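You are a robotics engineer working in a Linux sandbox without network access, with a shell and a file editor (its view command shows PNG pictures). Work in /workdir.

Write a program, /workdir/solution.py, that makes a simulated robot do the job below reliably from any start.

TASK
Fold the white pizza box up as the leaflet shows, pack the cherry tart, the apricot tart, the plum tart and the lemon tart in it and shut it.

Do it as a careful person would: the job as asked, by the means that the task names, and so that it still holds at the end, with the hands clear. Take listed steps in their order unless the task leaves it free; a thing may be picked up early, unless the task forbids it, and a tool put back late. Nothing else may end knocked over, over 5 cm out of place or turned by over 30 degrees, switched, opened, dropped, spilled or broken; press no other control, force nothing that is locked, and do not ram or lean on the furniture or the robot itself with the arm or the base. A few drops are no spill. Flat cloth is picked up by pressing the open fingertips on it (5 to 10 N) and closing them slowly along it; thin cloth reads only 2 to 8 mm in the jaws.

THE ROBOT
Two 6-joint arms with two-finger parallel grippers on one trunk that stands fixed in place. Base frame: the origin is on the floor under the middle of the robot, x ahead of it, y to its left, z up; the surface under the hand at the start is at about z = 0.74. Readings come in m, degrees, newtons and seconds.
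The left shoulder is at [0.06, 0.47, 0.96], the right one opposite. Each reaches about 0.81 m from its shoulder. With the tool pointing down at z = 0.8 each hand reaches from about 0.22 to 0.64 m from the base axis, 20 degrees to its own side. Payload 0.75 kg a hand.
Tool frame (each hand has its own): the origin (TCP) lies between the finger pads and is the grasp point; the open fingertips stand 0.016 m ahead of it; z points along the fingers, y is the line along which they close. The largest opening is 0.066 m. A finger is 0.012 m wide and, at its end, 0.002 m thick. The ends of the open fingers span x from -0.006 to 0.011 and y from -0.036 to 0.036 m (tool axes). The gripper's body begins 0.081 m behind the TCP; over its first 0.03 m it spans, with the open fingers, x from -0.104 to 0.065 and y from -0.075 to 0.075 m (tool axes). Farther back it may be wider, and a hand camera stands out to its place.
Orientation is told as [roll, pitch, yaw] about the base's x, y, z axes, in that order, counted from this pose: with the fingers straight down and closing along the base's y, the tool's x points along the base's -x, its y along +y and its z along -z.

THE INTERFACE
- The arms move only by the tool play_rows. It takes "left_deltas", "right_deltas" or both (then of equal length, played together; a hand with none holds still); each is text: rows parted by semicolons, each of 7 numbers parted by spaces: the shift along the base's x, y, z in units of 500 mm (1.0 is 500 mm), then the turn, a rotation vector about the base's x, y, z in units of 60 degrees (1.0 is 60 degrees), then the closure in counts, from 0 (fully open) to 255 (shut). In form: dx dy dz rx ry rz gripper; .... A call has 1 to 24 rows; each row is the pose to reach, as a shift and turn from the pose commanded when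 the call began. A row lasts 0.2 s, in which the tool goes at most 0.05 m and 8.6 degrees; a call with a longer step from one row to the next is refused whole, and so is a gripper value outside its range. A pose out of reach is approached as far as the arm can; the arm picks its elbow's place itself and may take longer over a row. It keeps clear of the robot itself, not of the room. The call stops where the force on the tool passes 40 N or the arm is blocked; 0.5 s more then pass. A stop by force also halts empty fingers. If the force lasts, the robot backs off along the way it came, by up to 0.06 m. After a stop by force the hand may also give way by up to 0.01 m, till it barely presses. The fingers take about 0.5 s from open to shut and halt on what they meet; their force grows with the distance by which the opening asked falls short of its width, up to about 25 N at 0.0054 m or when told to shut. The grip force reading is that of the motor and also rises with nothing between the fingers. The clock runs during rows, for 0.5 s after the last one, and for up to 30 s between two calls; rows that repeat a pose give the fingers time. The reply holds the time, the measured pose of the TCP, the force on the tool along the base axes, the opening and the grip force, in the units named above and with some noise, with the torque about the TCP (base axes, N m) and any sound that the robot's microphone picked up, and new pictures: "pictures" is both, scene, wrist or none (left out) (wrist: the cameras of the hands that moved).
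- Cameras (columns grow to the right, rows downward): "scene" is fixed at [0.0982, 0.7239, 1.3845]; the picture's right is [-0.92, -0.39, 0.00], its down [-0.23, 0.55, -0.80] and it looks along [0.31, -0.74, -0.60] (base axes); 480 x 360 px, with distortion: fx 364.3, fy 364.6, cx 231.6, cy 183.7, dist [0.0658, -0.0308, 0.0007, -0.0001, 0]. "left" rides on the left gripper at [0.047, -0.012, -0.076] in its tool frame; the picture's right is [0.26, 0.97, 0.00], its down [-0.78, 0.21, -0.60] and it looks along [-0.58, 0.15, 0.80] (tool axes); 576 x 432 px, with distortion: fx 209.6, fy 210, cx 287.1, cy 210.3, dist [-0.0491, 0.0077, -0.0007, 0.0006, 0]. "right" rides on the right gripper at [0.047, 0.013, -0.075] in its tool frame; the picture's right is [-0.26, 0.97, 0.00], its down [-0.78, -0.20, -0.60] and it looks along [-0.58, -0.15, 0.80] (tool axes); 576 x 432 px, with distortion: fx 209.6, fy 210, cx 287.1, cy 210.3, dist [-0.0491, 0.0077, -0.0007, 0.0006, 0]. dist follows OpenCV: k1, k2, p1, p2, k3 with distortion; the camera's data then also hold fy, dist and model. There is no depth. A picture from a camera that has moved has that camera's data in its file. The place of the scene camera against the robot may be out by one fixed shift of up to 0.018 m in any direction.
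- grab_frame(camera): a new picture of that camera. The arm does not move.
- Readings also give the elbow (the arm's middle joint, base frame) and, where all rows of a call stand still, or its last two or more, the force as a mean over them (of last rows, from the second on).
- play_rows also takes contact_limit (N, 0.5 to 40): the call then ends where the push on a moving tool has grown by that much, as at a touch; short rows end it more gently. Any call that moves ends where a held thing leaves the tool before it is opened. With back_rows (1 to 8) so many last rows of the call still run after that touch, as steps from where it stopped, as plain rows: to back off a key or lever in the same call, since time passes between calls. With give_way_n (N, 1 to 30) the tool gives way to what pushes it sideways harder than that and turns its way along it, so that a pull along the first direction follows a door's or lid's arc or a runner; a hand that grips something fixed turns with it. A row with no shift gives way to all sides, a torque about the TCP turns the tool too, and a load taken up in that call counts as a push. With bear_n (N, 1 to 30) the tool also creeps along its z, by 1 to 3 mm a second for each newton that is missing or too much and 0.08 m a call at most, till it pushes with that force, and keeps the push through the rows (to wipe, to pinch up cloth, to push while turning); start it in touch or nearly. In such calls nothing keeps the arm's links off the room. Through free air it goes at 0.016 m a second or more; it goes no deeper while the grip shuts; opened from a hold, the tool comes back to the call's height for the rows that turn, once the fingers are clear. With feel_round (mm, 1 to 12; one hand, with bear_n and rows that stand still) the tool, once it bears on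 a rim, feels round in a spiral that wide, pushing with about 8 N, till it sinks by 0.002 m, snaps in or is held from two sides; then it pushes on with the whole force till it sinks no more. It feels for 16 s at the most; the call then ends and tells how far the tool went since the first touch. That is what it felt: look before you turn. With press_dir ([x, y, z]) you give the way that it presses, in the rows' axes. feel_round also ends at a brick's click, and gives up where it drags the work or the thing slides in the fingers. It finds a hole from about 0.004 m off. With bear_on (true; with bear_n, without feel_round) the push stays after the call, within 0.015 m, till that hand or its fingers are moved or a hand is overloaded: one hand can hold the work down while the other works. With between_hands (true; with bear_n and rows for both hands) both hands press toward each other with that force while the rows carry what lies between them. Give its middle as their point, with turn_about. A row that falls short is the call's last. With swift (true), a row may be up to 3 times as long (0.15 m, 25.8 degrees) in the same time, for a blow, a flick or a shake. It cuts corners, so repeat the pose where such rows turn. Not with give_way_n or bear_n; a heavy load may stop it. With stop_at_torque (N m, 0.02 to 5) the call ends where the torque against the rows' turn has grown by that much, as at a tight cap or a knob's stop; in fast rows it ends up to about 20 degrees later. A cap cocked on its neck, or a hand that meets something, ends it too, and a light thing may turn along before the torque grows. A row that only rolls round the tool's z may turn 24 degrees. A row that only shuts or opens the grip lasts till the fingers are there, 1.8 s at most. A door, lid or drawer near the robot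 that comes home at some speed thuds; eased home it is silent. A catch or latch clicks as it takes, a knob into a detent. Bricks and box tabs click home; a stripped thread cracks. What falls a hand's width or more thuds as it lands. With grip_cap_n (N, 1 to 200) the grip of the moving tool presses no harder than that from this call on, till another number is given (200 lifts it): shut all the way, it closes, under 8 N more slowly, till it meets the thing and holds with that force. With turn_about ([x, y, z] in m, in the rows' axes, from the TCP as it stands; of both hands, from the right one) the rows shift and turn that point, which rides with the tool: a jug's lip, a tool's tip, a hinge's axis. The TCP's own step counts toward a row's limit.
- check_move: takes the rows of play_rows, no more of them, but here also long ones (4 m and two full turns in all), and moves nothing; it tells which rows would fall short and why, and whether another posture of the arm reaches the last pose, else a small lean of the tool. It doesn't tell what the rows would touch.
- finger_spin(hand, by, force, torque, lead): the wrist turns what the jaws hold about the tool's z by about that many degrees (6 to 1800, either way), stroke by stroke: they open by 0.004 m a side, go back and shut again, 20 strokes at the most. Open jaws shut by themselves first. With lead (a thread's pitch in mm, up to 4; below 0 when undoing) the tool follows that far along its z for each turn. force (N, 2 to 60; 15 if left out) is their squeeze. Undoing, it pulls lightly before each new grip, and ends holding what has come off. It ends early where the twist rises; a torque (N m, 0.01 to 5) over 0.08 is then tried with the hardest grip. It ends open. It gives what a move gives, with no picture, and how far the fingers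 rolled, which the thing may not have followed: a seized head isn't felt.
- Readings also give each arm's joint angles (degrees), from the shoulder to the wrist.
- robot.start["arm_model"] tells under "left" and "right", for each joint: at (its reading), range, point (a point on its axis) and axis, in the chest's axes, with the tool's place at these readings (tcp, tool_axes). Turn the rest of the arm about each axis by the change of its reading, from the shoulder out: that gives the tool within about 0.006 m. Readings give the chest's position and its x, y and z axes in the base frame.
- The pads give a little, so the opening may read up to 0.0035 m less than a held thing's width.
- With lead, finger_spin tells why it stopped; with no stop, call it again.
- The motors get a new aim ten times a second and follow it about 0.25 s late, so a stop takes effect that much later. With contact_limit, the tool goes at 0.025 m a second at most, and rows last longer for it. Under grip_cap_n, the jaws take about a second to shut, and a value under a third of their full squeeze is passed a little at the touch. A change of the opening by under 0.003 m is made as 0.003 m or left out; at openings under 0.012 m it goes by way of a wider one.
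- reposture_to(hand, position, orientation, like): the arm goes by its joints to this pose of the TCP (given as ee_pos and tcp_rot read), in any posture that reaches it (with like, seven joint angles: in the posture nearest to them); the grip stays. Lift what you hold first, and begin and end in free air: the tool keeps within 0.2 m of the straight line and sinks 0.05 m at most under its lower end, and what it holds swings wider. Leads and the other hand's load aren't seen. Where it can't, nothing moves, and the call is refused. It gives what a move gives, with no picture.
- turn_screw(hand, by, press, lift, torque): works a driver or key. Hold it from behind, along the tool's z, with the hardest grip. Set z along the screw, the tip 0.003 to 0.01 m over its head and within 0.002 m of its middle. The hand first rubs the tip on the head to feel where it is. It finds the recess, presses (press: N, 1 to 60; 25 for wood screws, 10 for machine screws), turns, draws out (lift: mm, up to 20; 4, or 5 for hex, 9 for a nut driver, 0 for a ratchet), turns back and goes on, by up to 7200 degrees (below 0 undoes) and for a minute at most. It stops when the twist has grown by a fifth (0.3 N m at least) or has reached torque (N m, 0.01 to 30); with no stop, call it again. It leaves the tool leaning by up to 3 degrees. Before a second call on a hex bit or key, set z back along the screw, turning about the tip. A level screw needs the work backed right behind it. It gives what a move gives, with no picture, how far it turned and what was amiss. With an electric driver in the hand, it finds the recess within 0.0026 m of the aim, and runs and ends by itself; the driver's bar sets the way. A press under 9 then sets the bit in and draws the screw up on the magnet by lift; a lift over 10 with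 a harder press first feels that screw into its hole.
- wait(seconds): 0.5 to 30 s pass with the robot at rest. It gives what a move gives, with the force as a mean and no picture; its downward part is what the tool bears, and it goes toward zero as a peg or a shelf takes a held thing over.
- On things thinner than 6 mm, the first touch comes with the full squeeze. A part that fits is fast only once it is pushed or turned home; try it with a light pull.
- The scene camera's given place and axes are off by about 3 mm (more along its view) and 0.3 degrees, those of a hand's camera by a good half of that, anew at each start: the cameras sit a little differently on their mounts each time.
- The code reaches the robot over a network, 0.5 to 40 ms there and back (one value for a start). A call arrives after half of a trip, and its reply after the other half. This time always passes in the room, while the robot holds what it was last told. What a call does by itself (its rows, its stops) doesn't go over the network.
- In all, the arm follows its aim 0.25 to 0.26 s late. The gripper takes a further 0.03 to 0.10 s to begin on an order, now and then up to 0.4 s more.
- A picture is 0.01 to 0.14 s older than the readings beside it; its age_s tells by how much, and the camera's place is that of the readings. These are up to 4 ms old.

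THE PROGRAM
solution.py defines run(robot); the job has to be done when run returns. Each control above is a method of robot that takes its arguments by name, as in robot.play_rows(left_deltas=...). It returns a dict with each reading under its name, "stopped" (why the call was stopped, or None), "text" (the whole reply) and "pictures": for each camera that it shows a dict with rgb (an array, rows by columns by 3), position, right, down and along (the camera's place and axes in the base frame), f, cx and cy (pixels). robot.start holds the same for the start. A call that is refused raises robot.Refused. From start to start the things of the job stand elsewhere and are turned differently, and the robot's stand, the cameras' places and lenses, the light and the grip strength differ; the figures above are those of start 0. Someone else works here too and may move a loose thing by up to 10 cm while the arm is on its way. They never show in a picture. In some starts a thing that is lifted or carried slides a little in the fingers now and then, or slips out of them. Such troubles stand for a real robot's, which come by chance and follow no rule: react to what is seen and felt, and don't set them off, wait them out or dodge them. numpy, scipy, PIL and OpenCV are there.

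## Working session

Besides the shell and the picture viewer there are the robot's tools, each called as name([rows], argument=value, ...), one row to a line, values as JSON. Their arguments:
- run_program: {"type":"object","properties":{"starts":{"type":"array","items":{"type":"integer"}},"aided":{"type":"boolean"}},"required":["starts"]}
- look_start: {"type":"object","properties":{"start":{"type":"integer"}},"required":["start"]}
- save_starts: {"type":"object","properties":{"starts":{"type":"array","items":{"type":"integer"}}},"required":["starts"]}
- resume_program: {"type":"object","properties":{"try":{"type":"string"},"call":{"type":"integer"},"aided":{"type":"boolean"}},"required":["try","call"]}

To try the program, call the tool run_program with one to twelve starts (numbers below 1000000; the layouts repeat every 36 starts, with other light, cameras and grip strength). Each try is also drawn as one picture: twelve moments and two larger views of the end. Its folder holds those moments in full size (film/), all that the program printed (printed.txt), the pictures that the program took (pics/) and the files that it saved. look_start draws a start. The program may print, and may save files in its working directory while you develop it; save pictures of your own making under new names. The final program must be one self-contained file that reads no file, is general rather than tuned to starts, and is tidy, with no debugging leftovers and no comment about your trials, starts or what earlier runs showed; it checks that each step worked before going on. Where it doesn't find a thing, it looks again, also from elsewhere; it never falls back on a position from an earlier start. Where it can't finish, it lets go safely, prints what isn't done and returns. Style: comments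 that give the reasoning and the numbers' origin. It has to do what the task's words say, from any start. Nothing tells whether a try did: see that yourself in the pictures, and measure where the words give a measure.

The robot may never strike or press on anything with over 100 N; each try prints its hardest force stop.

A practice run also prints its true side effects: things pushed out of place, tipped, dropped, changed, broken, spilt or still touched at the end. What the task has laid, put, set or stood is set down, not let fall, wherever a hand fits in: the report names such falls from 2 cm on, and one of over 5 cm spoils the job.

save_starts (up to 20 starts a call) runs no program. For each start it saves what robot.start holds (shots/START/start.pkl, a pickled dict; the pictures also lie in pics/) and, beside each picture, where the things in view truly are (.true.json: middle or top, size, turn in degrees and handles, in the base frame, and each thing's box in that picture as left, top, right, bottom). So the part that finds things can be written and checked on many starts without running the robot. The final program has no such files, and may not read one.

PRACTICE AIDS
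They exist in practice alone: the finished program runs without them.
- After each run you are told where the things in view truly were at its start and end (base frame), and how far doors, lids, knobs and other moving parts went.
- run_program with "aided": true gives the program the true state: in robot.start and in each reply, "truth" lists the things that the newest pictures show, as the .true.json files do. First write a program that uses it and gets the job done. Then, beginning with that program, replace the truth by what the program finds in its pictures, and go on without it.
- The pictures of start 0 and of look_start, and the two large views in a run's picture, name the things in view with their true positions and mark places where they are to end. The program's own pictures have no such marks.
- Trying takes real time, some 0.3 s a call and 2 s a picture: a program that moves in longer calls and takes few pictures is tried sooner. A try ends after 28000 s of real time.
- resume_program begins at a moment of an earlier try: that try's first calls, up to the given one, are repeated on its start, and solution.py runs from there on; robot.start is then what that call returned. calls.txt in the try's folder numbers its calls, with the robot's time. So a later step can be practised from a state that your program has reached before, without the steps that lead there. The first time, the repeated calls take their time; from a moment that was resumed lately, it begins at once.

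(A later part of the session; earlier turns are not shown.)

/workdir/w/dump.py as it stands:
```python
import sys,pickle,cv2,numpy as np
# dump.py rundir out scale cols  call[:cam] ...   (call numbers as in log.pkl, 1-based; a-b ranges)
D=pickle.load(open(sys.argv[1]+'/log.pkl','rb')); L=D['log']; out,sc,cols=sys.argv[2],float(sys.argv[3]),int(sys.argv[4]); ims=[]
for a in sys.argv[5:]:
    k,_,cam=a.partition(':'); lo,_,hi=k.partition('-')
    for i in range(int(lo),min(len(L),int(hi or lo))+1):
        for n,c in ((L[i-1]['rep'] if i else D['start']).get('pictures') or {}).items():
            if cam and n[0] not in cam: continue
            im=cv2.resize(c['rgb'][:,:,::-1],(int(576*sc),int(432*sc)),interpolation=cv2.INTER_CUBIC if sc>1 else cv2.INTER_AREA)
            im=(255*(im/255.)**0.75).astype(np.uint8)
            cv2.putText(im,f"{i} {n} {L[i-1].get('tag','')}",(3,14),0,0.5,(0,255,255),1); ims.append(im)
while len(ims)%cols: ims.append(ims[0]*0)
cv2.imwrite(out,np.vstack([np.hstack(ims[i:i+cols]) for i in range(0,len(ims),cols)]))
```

```bash
cd /workdir
python3 w/dump.py runs/087_start8 w/a.png 1 3 7:r 13:r 16:r 22:r 50:s 57:r; cat src/c_see.py
```

```text
# ---------------------------------------------------------------------------------------------
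# Seeing. One Kalman filter holds the errors of both arms and of the scene camera, the place of
# the box and the angle of each fold. Every picture corrects it by the card's edges.

def block(xs, ys, zs):
    return np.array([(x, y, z) for x in xs for y in ys for z in zs]) * MM


def finger_corners(width, s):
    """Corners of a finger in the tool frame: a wedge that thickens toward its root."""
    w = width / 2 / MM
    levels = [((-0.5, 9.5), (0, 2.5), 16), ((-12, 25), (2, 21), -36), ((-17, 32), (3, 25), -49), ((-19, 27), (4, 26), -68)]
    return np.vstack([block(xs, [s * (w + y) for y in ys], [z]) for xs, ys, z in levels])


def arm_solids(arm):
    """Corner points of convex solids that cover an arm: fingers first."""
    p, R, _, points = arm.true_pose(arm.q)
    hand = [finger_corners(arm.width, s) for s in SIDES] + [
        block((-35, 35), (-70, 70), (-70, -125)), block((-110, 65), (-25, 25), (-75, -135)),
        block((-35, 35), (-35, 35), (-125, -225))]
    cube = block((-45, 45), (-45, 45), (-45, 45))
    links = [np.vstack([points[a] + cube, points[b] + cube]) for a, b in ((0, 1), (1, 2), (2, 4))]
    return [solid @ R.T + p for solid in hand] + links


class View:
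    """One picture with its lens; the camera's pose comes from the filter."""

    def __init__(self, name, picture, arm=None):
        self.name, self.picture, self.arm = name, picture, arm
        self.rgb = picture["rgb"]
        self.shade = np.log(cv2.GaussianBlur(self.rgb.mean(2).astype(np.float32), (0, 0), 0.7) + 12)
        self.focal = np.array([picture["f"], picture.get("fy", picture["f"])])
        self.centre = np.array([picture["cx"], picture["cy"]])
        self.dist = np.array(picture.get("dist", np.zeros(5)), float)
        axes = Rotation.from_matrix(np.column_stack([picture[k] for k in ("right", "down", "along")])).as_matrix()
        self.told = np.array(picture["position"], float), axes
        self.eye, self.axes = self.told
        self.slack = np.zeros(6)        # play in the joints, for this picture alone
        if arm:
            self.q, (p, R) = arm.q.copy(), arm.reading
            self.mount = R.T @ (self.eye - p), R.T @ axes

    def project(self, points):
        """Pixels of points, and whether each lies before the camera and in the picture."""
        local = (points - self.eye) @ self.axes
        xy = local[:, :2] / np.maximum(local[:, 2:], 0.004)
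        r2 = (xy ** 2).sum(1, keepdims=True)
        k1, k2, p1, p2, k3 = self.dist
        r = np.minimum(r2, 3.5 if self.arm else 1.0)    # the lens model holds only so far out
        cross = 2 * xy[:, :1] * xy[:, 1:]
        tangential = (r2 == r) * (cross * [p1, p2] + (r + 2 * xy ** 2) * [p2, p1])
        pixels = (xy * (1 + r * (k1 + r * (k2 + r * k3))) + tangential) * self.focal + self.centre
        inside = (pixels > 3).all(1) & (pixels < np.array(self.shade.shape[::-1]) - 4).all(1)
        return pixels, inside & (local[:, 2] > 0.02)

    def rays(self, pixels):
        K = np.array([[self.focal[0], 0, self.centre[0]], [0, self.focal[1], self.centre[1]], [0, 0, 1]])
        xy = cv2.undistortPointsIter(np.array(pixels, float).reshape(-1, 1, 2), K, self.dist,
                                     None, None, (cv2.TERM_CRITERIA_COUNT, 20, 0)).reshape(-1, 2)
        return np.column_stack([xy, np.ones(len(xy))]) @ self.axes.T

    def on_level(self, pixels, z):
        rays = self.rays(pixels)
        return self.eye + rays * ((z - self.eye[2]) / np.minimum(rays[:, 2], -1e-3))[:, None]

    def hide(self, solids):
        """Mark the pixels behind these solids as unusable."""
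        mask = np.zeros(self.shade.shape, np.uint8)
        for corners in solids:
            depth = (corners - self.eye) @ self.axes[:, 2] - 0.005
            a, b = np.nonzero((depth[:, None] > 0) & (depth[None] <= 0))
            cuts = corners[a] + (corners[b] - corners[a]) * (depth[a] / (depth[a] - depth[b]))[:, None]
            front = np.vstack([corners[depth > 0], cuts])
            if len(front) > 2:
                # straight edges bend in the lens, so points between the corners count too
                between = np.vstack([(front[:, None] * t + front[None] * (1 - t)).reshape(-1, 3) for t in (0.25, 0.5)])
                pixels = np.clip(self.project(between)[0], -20000, 20000)
                cv2.fillConvexPoly(mask, cv2.convexHull(pixels.astype(np.int32)), 1)
        if self.arm:
            mask[int(0.8 * len(mask)):] = 1             # the finger rail
        self.hidden = cv2.dilate(mask, np.ones((11, 11) if self.arm else (5, 5), np.uint8))

    def across(self, points, along):
        """Pixels, image normals, and pixels per metre across lines through these points."""
        pixels, seen = self.project(points)
        slopes = np.stack([(self.project(points + 1e-4 * e)[0] - pixels) / 1e-4 for e in np.eye(3)], 2)
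        tangent = np.einsum("nij,nj->ni", slopes, along)
        normal = tangent[:, ::-1] * [1, -1] / (np.linalg.norm(tangent, axis=1)[:, None] + 1e-9)
        return pixels, seen, normal, np.einsum("ni,nij->nj", normal, slopes), np.linalg.norm(tangent, axis=1)

    def profiles(self, pixels, normal, half):
        """Brightness (log) across lines in half-pixel steps, and where it may be used."""
        steps = np.arange(-half, half + 0.1, 0.5)
        rows, cols = (pixels[:, i:i + 1] + normal[:, i:i + 1] * steps for i in (1, 0))
        shade = sum(map_coordinates(self.shade, [rows + d * normal[:, :1], cols - d * normal[:, 1:]],
                                    order=1, mode="nearest") for d in (-2, 0, 2)) / 3
        return steps, shade, map_coordinates(self.hidden, [rows, cols], order=0, cval=1) == 0


def peak(steps, score, strength):
    """Place of each row's highest score, refined on the parabola through its strength."""
    k = np.clip(score.argmax(1), 1, len(steps) - 2)
    a, b, c = (strength[np.arange(len(k)), k + d] for d in (-1, 0, 1))
    bend = np.minimum(a - 2 * b + c, -1e-9)
    found = (score[np.arange(len(k)), k] > 0) & (b >= a) & (b >= c)
    return steps[k] + np.clip(0.25 * (a - c) / bend, -0.25, 0.25), b, found


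ARM_STATE = {"left": slice(0, 24), "right": slice(24, 48)}
SCENE, PLACE, TILT, FOLDS = slice(48, 54), slice(54, 57), slice(57, 60), slice(60, 60 + len(NAMES))
SIZE = FOLDS.stop
YAW = TILT.start + 2


class World:
    def __init__(self, start):
        self.x = np.zeros(SIZE)
        self.x[PLACE.start + 2] = TABLE + CARD / 2
        self.P = np.diag(np.r_[ARM_SPREAD, ARM_SPREAD, [10 * MM] * 3, [0.3 * DEG] * 3, 0.02, 0.02, 0.3 * MM,
                               0.05 * DEG, 0.05 * DEG, 3 * DEG, [0.2 * DEG] * len(NAMES)] ** 2)
        self.arms = {hand: Arm(hand, start, self.x[ARM_STATE[hand]]) for hand in HANDS}

    # ---- the box as now believed

    def box_axes(self):
        return turn(np.r_[self.x[TILT][:2], 0]) @ turn(UP * self.x[YAW])

    def at(self, x, y, z=0.0):
        """Base-frame point for millimetres in the box's frame, z counted from the table."""
        return np.r_[self.x[PLACE][:2], TABLE] + self.towards(x, y, z) * MM

    def towards(self, x, y, z=0.0):
        return turn(UP * self.x[YAW]) @ np.array([x, y, z], float)

    def local(self, point):
        return turn(UP * self.x[YAW]).T @ (point - self.at(0, 0)) / MM

    def angle(self, name):
        return self.x[FOLDS][NAMES.index(name)] / DEG

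    def doubt(self, name):
        k = FOLDS.start + NAMES.index(name)
        return np.sqrt(self.P[k, k]) / DEG

    def frames(self, **angles):
        folds = self.x[FOLDS].copy()
        for name, angle in angles.items():
            folds[NAMES.index(name)] = angle * DEG
        return panel_frames(self.box_axes(), self.x[PLACE], folds)

    def reset(self, k, value, spread):
        self.x[k] = value
        self.P[k, :] = self.P[:, k] = 0
        self.P[k, k] = spread ** 2

    def expect(self, name, angle, spread):
        self.reset(FOLDS.start + NAMES.index(name), angle * DEG, spread * DEG)

    def loosen(self, shift, yaw, fold=0.0):
        """Allow for the box having slid (mm, degrees) and for its raised folds having crept."""
        for k, spread in ((PLACE.start, shift * MM), (PLACE.start + 1, shift * MM), (YAW, yaw * DEG)):
            self.P[k, k] += spread ** 2
        for k in range(FOLDS.start, SIZE):
            self.P[k, k] += (fold * DEG) ** 2 * (abs(self.x[k]) > 3 * DEG)

    # ---- cameras

    def view(self, name, picture):
        view = View(name, picture, self.arms.get(name))
        self.aim(view)
        solids = {hand: arm_solids(arm) for hand, arm in self.arms.items()}
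        view.hide([s for hand in HANDS for s in (solids[hand][:2] + solids[hand][5:7] if hand == name else solids[hand])])
        return view

    def aim(self, view):
        """Set the view's true pose; return how its shift and turn follow the state and the slack."""
        by_state, by_slack = np.zeros((6, SIZE)), np.zeros((6, 6))
        if view.arm is None:
            view.eye, view.axes = view.told[0] + self.x[SCENE][:3], turn(self.x[SCENE][3:]) @ view.told[1]
            by_state[:, SCENE] = np.eye(6)
            return by_state, by_slack
        arm, e = view.arm, view.arm.errors
        p, R, axes, points = arm.true_pose(view.q, view.slack)
        view.eye, view.axes = p + R @ (view.mount[0] + e[EYE_SHIFT]), R @ turn(e[EYE_TURN]) @ view.mount[1]
        by_slack = np.vstack([np.cross(axes, view.eye - points).T, axes.T])
        J = by_state[:, ARM_STATE[arm.name]]
        J[:, ZERO], J[:, FLEX] = by_slack, by_slack * levers(p, R, axes, points)
        J[:3, FOOT_SHIFT], J[:3, EYE_SHIFT], J[3:, EYE_TURN] = np.eye(3), R, R
        J[:, FOOT_TURN] = np.vstack([-skew(view.eye - points[0]), np.eye(3)])
        return by_state, by_slack

    # ---- measuring

    def marks_in(self, view, frames, chosen=slice(None)):
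        """The marks that this view should show, and what each should look like."""
        panel, kind = MARK_PANEL[chosen], MARK_KIND[chosen]
        Rs, ts = (np.array([frames[name][i] for name in NAMES]) for i in (0, 1))
        R = Rs[panel]
        points = np.einsum("nij,nj->ni", R, MARK_POINT[chosen]) + ts[panel]
        out, face = np.einsum("nij,nj->ni", R, MARK_OUT[chosen]), R[:, :, 2]
        _, seen, normal, slope, stretch = view.across(points, np.cross(face, out))
        scale = np.linalg.norm(slope, axis=1) + 1e-9
        facing = (slope * out).sum(1) / scale
        normal, slope = (v * np.where(facing < 0, -1, 1)[:, None] for v in (normal, slope))
        distance = np.linalg.norm(points - view.eye, axis=1)
        seen &= (np.abs(facing) > 0.08) & (first_hit(frames, view.eye, points)[1] > distance - 4 * MM)
        # the outline of thick card is the edge of whichever face lies farther out in the picture
        rim = points + face * (np.sign((slope * face).sum(1)) * CARD / 2)[:, None]
        beyond = slope / scale[:, None] ** 2
        behind = first_hit(frames, view.eye, rim + 1.5 * beyond)[0]
        clear = (behind < 0) & (first_hit(frames, view.eye, rim + 5 * beyond)[0] < 0)
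        level = (behind >= 0) & (np.abs((Rs[behind, :, 2] * face).sum(1)) > 0.97)
        line = (kind == SLOT) | (kind == HINGE) & level
        step = (behind >= 0) & ~level & ~line
        nearer = points + face * (np.sign(((view.eye - points) * face).sum(1)) * CARD / 2)[:, None]
        points = np.where((line | step & (kind == HINGE))[:, None], nearer, rim)
        pixels = view.project(points)[0]
        # marks that crowd in the picture repeat one another
        weight = np.minimum(1.0, stretch * 5.5 * MM / 7)
        keep = seen & (clear & ~line | line | step)
        marks = dict(panel=panel, kind=kind, points=points, pixels=pixels, normal=normal, slope=slope,
                     clear=clear & ~line, line=line, weight=weight)
        return {key: value[keep] for key, value in marks.items()}

    def strengths(self, view, marks, half):
        """How much each place across the marks looks as it should; 1 is the least that counts."""
        steps, shade, usable = view.profiles(marks["pixels"], marks["normal"], half + 4)
        fall = -2 * gaussian_filter1d(shade, 1.5, axis=1, order=1)
        dip = gaussian_filter1d(shade - shade.mean(1, keepdims=True), 5, axis=1, order=2, truncate=5) * 25
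        slot, clear, line = (m[:, None] for m in (marks["kind"] == SLOT, marks["clear"], marks["line"]))
        # card is over twice as bright as the table; folds and creases differ by a few per cent
        strength = np.where(clear, fall / 0.06, np.where(line, dip / np.where(slot, 0.05, 0.008), np.abs(fall) / 0.012))
        strength[~clear & ~slot & (np.abs(gaussian_filter1d(np.abs(fall), 4, axis=1)) > 0.07)] = 0
        return steps[8:-8], strength[:, 8:-8] * usable[:, 8:-8], usable[:, 8:-8]

    def jacobian(self, view, frames, marks):
        """Change of each mark's place across its line with the state and the view's slack."""
        points, slope = marks["points"], marks["slope"]
        by_state, by_slack = self.aim(view)
        by_camera = -np.hstack([slope, np.cross(points - view.eye, slope)])
        H = by_camera @ by_state
        H[:, PLACE], H[:, TILT] = slope, np.cross(points - self.x[PLACE], slope)
        for k, name in enumerate(NAMES[1:], 1):
            (R, t), (_, point, axis, _) = frames[name], PANELS[name]
            H[:, FOLDS.start + k] = MOVED_BY[marks["panel"], k] * (np.cross(points - R @ point - t, slope) @ (R @ axis))
        return H, by_camera @ by_slack

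    def update(self, views, play=0.3):
        """Fit the state to the views; play is the joints' expected slack in degrees.

        Returns the share of the card's outline against the table that was found in place.
        """
        n = SIZE + 6 * len(views)
        prior = np.zeros((n, n))
        prior[:SIZE, :SIZE], prior[SIZE:, SIZE:] = self.P, np.eye(n - SIZE) * (play * DEG) ** 2
        start, inverse = np.r_[self.x, np.zeros(n - SIZE)], np.linalg.inv(prior)
        state, settled = start.copy(), 0
        # the search band starts as wide as the doubt and narrows to the sharpness of an edge
        for narrow in (1, 0.8, 0.6, 0.45, 0.3, 0.2, 0.12, 0.06, 0, 0):
            frames, information, pull, tally = self.frames(), inverse.copy(), inverse @ (start - state), np.zeros(2)
            for i, view in enumerate(views):
                self.aim(view)
                marks = self.marks_in(view, frames)
                if not len(marks["panel"]):
                    continue
                H = np.zeros((len(marks["panel"]), n))
                H[:, :SIZE], H[:, SIZE + 6 * i:SIZE + 6 * i + 6] = self.jacobian(view, frames, marks)
                band = 1.2 + narrow * np.minimum(np.sqrt(((H @ prior) * H).sum(1)), 16)
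                steps, strength, usable = self.strengths(view, marks, np.ceil(2.5 * band.max()))
                near = np.exp(-0.5 * (steps / (1.5 * band[:, None])) ** 2) * (np.abs(steps) < 2.5 * band[:, None])
                offset, found, ok = peak(steps, np.sqrt(np.maximum(strength, 0)) * (strength > 1) * near, strength)
                sure = marks["clear"] | (marks["kind"] == SLOT)
                ok &= sure | (band < 4)                 # faint lines are mistaken from afar
                noise = np.where(sure, 1.0, 2.5) * np.maximum(1, band / 2)
                weight = ok * marks["weight"] / noise ** 2 / (1 + (offset / band) ** 2) ** 2
                information += (H * weight[:, None]).T @ H
                pull += H.T @ (weight * offset)
                counted = marks["clear"] * usable[:, len(steps) // 2] * marks["weight"]
                tally += (counted * ok * (np.abs(offset) < 1.5)).sum(), counted.sum()
            state += np.linalg.solve(information, pull)
            self.x[:] = state[:SIZE]
            for i, view in enumerate(views):
                view.slack = state[SIZE + 6 * i:SIZE + 6 * i + 6].copy()
        self.P = np.linalg.inv(information)[:SIZE, :SIZE]
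        for view in views:
            self.aim(view)
        return tally[0] / max(tally[1], 10)
```

View /workdir/w/a.png

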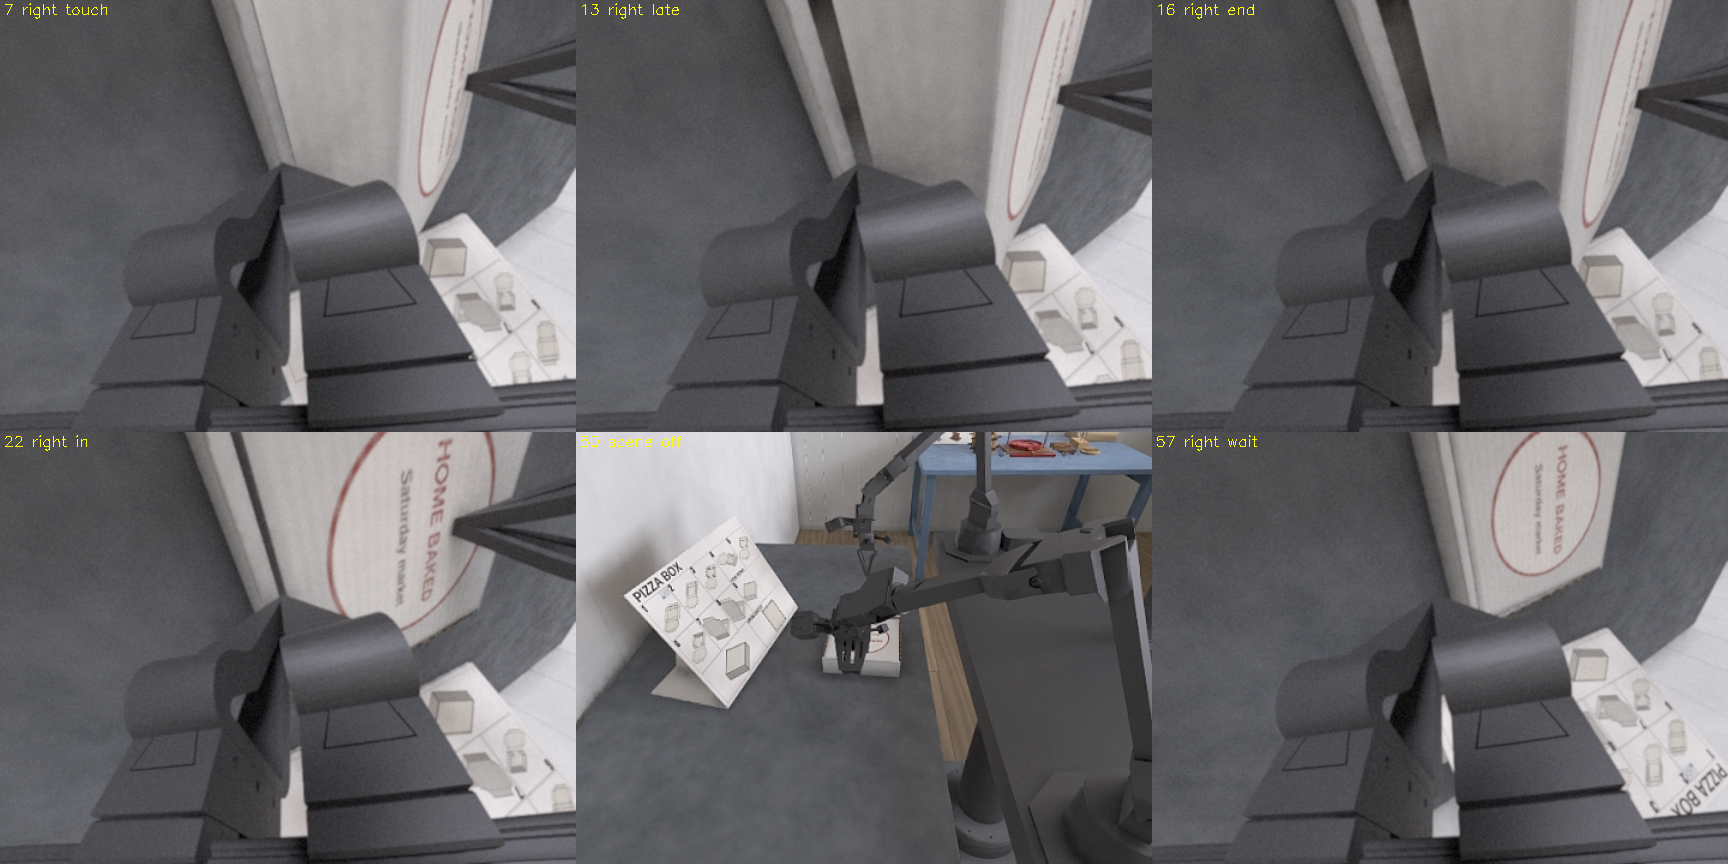

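```bash
cd /workdir; for n in 35 36 37 42 43 46; do echo "# e$n"; cat src/e$n.py; done
```

```text
# e35
def experiment(P):
    rig = restore(P, '/workdir/runs/037_start8', 'ears'); W = rig.world
    rig.move(left=[(W.at(0, 220, 130), ylean(W, -30), 0)])
    c = Crease(rig, 'right', (0, -144.6), (0, -1), -1); c.level = 5.5
    c.move(c.pose(0, 66, 66, rise=80, inset=8), c.pose(0, 66, 66, rise=25, inset=8), stride=.03); rig.learn('right'); sync(rig, 'right')
    D = 7.5; L = 54.4 + D; t = -np.degrees(2.4 / L)
    c.move(c.pose(t, L, 66, inset=D, rise=8), c.pose(t, L, 66, inset=D), c.pose(t, L, 66, 6, D), stride=.004)
    c.level = c.inner_tip()[1]; crep(c, 'touch', False)
    c.move(*[c.pose(t, L, L, 6, D)] * 2)
    d = c.inner_tip()[0]
    c.move(c.pose(t, L, L, 20, d))
    c.move(*[c.pose(t, L, 0, 20, d)] * 5, grip_cap_n=10); crep(c, 'pinch', False)
    c.move(c.pose(20, c.width - 1.5, 0, 19, d), c.pose(35, c.width - 4, 0, 16, d), stride=.005); crep(c, 'a35')
    w = c.width
    c.move(c.pose(14, w + 3, 0, 10, d), c.pose(14, w + 3, 66, 4, d), c.pose(14, 66, 66, 0, d, 3), c.pose(0, 66, 66, 0, d, 60), stride=.01); crep(c, 'rest')
    hold(rig, 'left', 0, 30, -30, 20); sync(rig, 'right', 'left')
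    checkpoint(rig, 'bitten')
    F = Front(rig); F.bias[0] = -1.5
    rig.move(.02, right=[front_pose(W, -120, 70, -20, 30), front_pose(W, -116, 20, -55, 30)], grip_cap_n=200); rig.learn('right')
    F.go('low', [(-114, 6, -55, 30)], gain=(.8, .8))
    F.go('in', [(-112, 5, -55, 30), (-94, 5, -55, 30)], gain=(.8, .5))
    F.go('up', [(-75, 14, -55, 30, None, (1, -1.5)), (-52, 19, -52, 30, None, (2, -2))], gain=(.8, .5), pic=True)
    F.go('tips', [(-44, 17, -50, 16, None, (1, -2))], gain=(.8, .5), pic=True)
    F.go('clamp', [(-43.5, 17, -50, 2, 0, (0, -2))] * 3, gain=(0, 0), pic=True)
    checkpoint(rig, 'clamp'); print(F.bias)
    F.go('r-20', [(-46, 11, -20, 2, 0, (-1, 3))], gain=(0, 0))
    F.go('r10', [(-48.5, 5, 10, 2, 0, (0, 5))], gain=(0, 0))
    F.go('r35', [(-48.5, 4, 35, 2, 0, (0, 7))], gain=(0, 0), pic=True)
    F.go('back', [(-48.5, 4, -10, 2, 0, (0, 3))], gain=(0, 0))
    checkpoint(rig, 'creased')
    F.go('open', [(-48.5, 6, -10, 2, 20, (0, 0))] * 2 + [(-60, 80, -10, 2, 20, (0, 0))], gain=(0, 0))
# e36
def link(phi, sigma, r, d=36):
    top = np.interp(sigma, [66, 100, 130, 160, 180], [59, 60, 80, 85, 70])
    u = lambda a: np.array([-np.cos(a * DEG), np.sin(a * DEG)]); n = lambda a: -u(a + 90)
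    o = np.array([0, 1.4]) + r * u(phi) + 1.4 * n(phi)
    i = np.array([0, 1.4]) + 48 * u(phi) + 6.8 * u(phi + top) + d * u(phi + sigma) + 1.4 * n(phi + sigma)
    return o, i
def experiment(P):
    rig = restore(P, '/workdir/runs/056_start8', 'creased'); W = rig.world
    F = Front(rig); F.bias[:] = 2, 1
    def lifted(b, f, ask=0):
        t = b * DEG
        return (-48.5 * np.cos(t), 2.5 + 48.5 * np.sin(t), b - 20 if b < 35 else 15, 2, ask, (f * np.sin(t), -f * np.cos(t)))
    F.go('lift', [lifted(b, min(b / 4, 4)) for b in range(10, 51, 10)], gain=(.5, .5))
    F.go('down', [lifted(b, 0) for b in (35, 25)], gain=(0, 0))
    p = lifted(25, 0, 24); F.go('free', [p, p, (p[0] - 15, p[1] + 70) + p[2:]], .015, gain=(0, 0))
    F.bias[:] = -1, 0
    rig.move(.02, right=[front_pose(W, -100, 110, -20, 66), front_pose(W, -110, 44, -62, 66)]); rig.learn('right')
    F.go('under', [(-62, 14, -62, 66), (-38, 10, -62, 66)], gain=(0, .5))
    def arc(b):
        t = b * DEG; f = 4.2
        return (-40 * np.cos(t) - 1.4 * np.sin(t), 1.4 + 40 * np.sin(t) - 1.4 * np.cos(t), -62, 66, None, (f * np.sin(t), -f * np.cos(t)))
    F.go('arc60', [arc(b) for b in range(24, 61, 6)], gain=(.8, .5))
    F.go('arc72', [arc(b) for b in (66, 72)], gain=(.8, .5))
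    F.go('arc80', [arc(b) for b in (76, 80)], gain=(.8, .5), pic=True)
    checkpoint(rig, 'arc'); print(F.bias)
    def at(phi, s, r, push, sq=0): return two(*link(phi, s, r), push, sq)
    F.go('touch', [at(80, 40, 40, (4.2, 0))] * 3 + [at(80, 66, 40, (4, 0))])
    F.go('s85', [at(82, s, 40, (2, 3)) for s in (75, 85)])
    F.go('s100', [at(84, s, 40, (0, 5)) for s in (92, 100)])
    F.go('s110', [at(86, s, 38, (0, 6)) for s in (105, 110)], pic=True)
    checkpoint(rig, 'flat'); print(F.bias)
    unhold(rig, 'left', 80); snap(rig, 'free', 'left')
    R = ylean(W, -30)
    rig.move(.03, left=[(W.at(-130, 30, 85), R, 0), (W.at(-125, 30, 40), R, 0)]); rig.learn('left')
    for x, f in ((-101, 1.5), (-97, 2)):
        rig.move(.006, left=[(W.at(x, 30, 40), R, 0, W.towards(f, 0))]); snap(rig, 'near', 'left', 'right')
    rig.move(.02, left=[(W.at(-125, 30, 40), R, 0), (W.at(-125, 30, 90), R, 0)]); snap(rig, 'left it', 'left', 'right')
    checkpoint(rig, 'near')
    R = lean(W, 15, -35, (0, 1, 0))
    rig.move(.03, left=[(W.at(128, 50, 90), R, 0), (W.at(128, 50, 40), R, 0)]); rig.learn('left')
    for x, f in ((105, 1.5), (101, 2)):
        rig.move(.006, left=[(W.at(x, 50, 40), R, 0, W.towards(-f, 0))]); snap(rig, 'far', 'left', 'right')
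    checkpoint(rig, 'far')
# e37
def link(phi, sigma, r, d=36):
    top = np.interp(sigma, [66, 100, 130, 160, 180], [59, 83, 80, 85, 70])
    u = lambda a: np.array([-np.cos(a * DEG), np.sin(a * DEG)]); n = lambda a: -u(a + 90)
    o = np.array([0, 1.4]) + r * u(phi) + 1.4 * n(phi)
    i = np.array([0, 1.4]) + 48 * u(phi) + 6.8 * u(phi + top) + d * u(phi + sigma) + 1.4 * n(phi + sigma)
    return o, i
def experiment(P):
    rig = restore(P, '/workdir/runs/057_start8', 'flat'); W = rig.world
    F = Front(rig); F.bias[:] = .8, .2; F.N = 18
    def at(s, f, d=36, sq=0):
        i = link(89, s, 40, d)[1]; return two(link(89, s, i[1] - 1.4)[0], i, (0, f), sq)
    for s, f, d in ((120, 7, 36), (130, 7, 36), (140, 7, 37), (150, 6, 38), (160, 5, 40), (168, 4, 41)):
        F.go(f's{s}', [at(s - 5, f, d), at(s, f, d)], .005, gain=(.5, .5), pic=True)
        if s == 160: checkpoint(rig, 's160')
    checkpoint(rig, 's168'); print(F.bias)
    p = at(178, 4, 41); F.go('pinch', [p[:4] + (0, p[5])] * 4, pic=True)
    print(P.log[-3]['rep']['text'])
    checkpoint(rig, 'pinched')
    F.go('open', [p[:4] + (24, (0, 0))] * 3, pic=True)
# e42
def experiment(P):
    rig = restore(P, '/workdir/runs/062_start8', 'end'); W = rig.world
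    def go(tag, stride=.004, cams=('left',), **kw):
        try: rig.move(stride, **kw)
        except Halted as e: print('HALT', e); recover(rig)
        print(force(rig, 'right'), 'w%.1f' % (rig.arms['right'].width / MM), P.log[-1]['rep']['right_finger_force'], end=' ')
        snap(rig, tag, *cams); print('    ', foot(P))
    R = ylean(W, 0); p = W.at(0, -92.5, 14)
    go('down', right=[(p, R, 0, -UP * 8)] * 4)
    go('open', right=[(p, R, 0, -UP * 8)] + [(p, R, .024)] * 3, grip_cap_n=200)
    go('up', .02, right=[(p + UP * .08, R, .024)])
    R = lean(W, 0, 0, (1, 0, 0))
    jumpto(rig, 'right', W.at(0, -93, 100), R); sync(rig, 'right', 'left')
    rig.move(.02, right=[(W.at(0, -93, 66), R, .03)]); rig.learn('right')
    for z, f in ((58, 0), (56, 6), (55, 12), (54, 18), (54, 24)):
        go(f'press{f}', right=[(W.at(0, -93, z), R, .03, -UP * f)], cams=('left',))
    go('off', .01, right=[(W.at(0, -93, 55), R, .03), (W.at(0, -93, 90), R, .03)])
    checkpoint(rig, 'off')
# e43
def experiment(P):
    rig = restore(P, '/workdir/runs/058_start8', 'pinched'); W = rig.world
    def go(tag, stride=.004, cams=('left',), **kw):
        try: rig.move(stride, **kw)
        except Halted as e: print('HALT', e); recover(rig)
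        print(W.local(rig.arms['right'].tip_pose()[0]), force(rig, 'right'), 'w%.1f' % (rig.arms['right'].width / MM), P.log[-1]['rep']['right_finger_force'], end=' ')
        snap(rig, tag, *cams); print('    ', foot(P))
    p, R = rig.arms['right'].tip_pose()
    for cap, dz in ((13, 0), (7, 0), (5, 0), (4, 0), (4, 2), (4, 4), (4, 6), (3, 8)):
        go(f'cap{cap} {dz}', right=[(p - UP * dz * MM, R, 0, -UP * (3 if dz else 0))] * 3, grip_cap_n=cap)
# e46
def experiment(P):
    rig = restore(P, '/workdir/runs/065_start8', 'wing-1'); W = rig.world
    jumpto(rig, 'right', W.at(0, -20, 100), ylean(W, 25)); hold(rig, 'right', 0, -30, 25, 14)
    R = ylean(W, -25); jumpto(rig, 'left', W.at(0, 130, 110), R); sync(rig, 'left', 'right')
    for s, lasts in ((-1, (140, 147, 154)), (1, (154,))):
        def path(angles): return [(W.at(s * (91.5 - 38 * np.sin(t * DEG)), 93.2 + 38 * np.cos(t * DEG), 25), R, 0) for t in angles]
        p = path([40])[0]
        rig.move(.03, left=[(p[0] + UP * .07, R, 0), p])
        for last in lasts:
            rig.move(.012, left=path(np.linspace(50, last, 10))); snap(rig, 'swept%d' % last, 'left', 'right')
            rig.move(.02, left=path(np.linspace(last, 45, 7))); snap(rig, 'rest', 'left', 'right')
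        rig.move(.03, left=[(p[0] + UP * .07, R, 0)])
    checkpoint(rig, 'ears')
```

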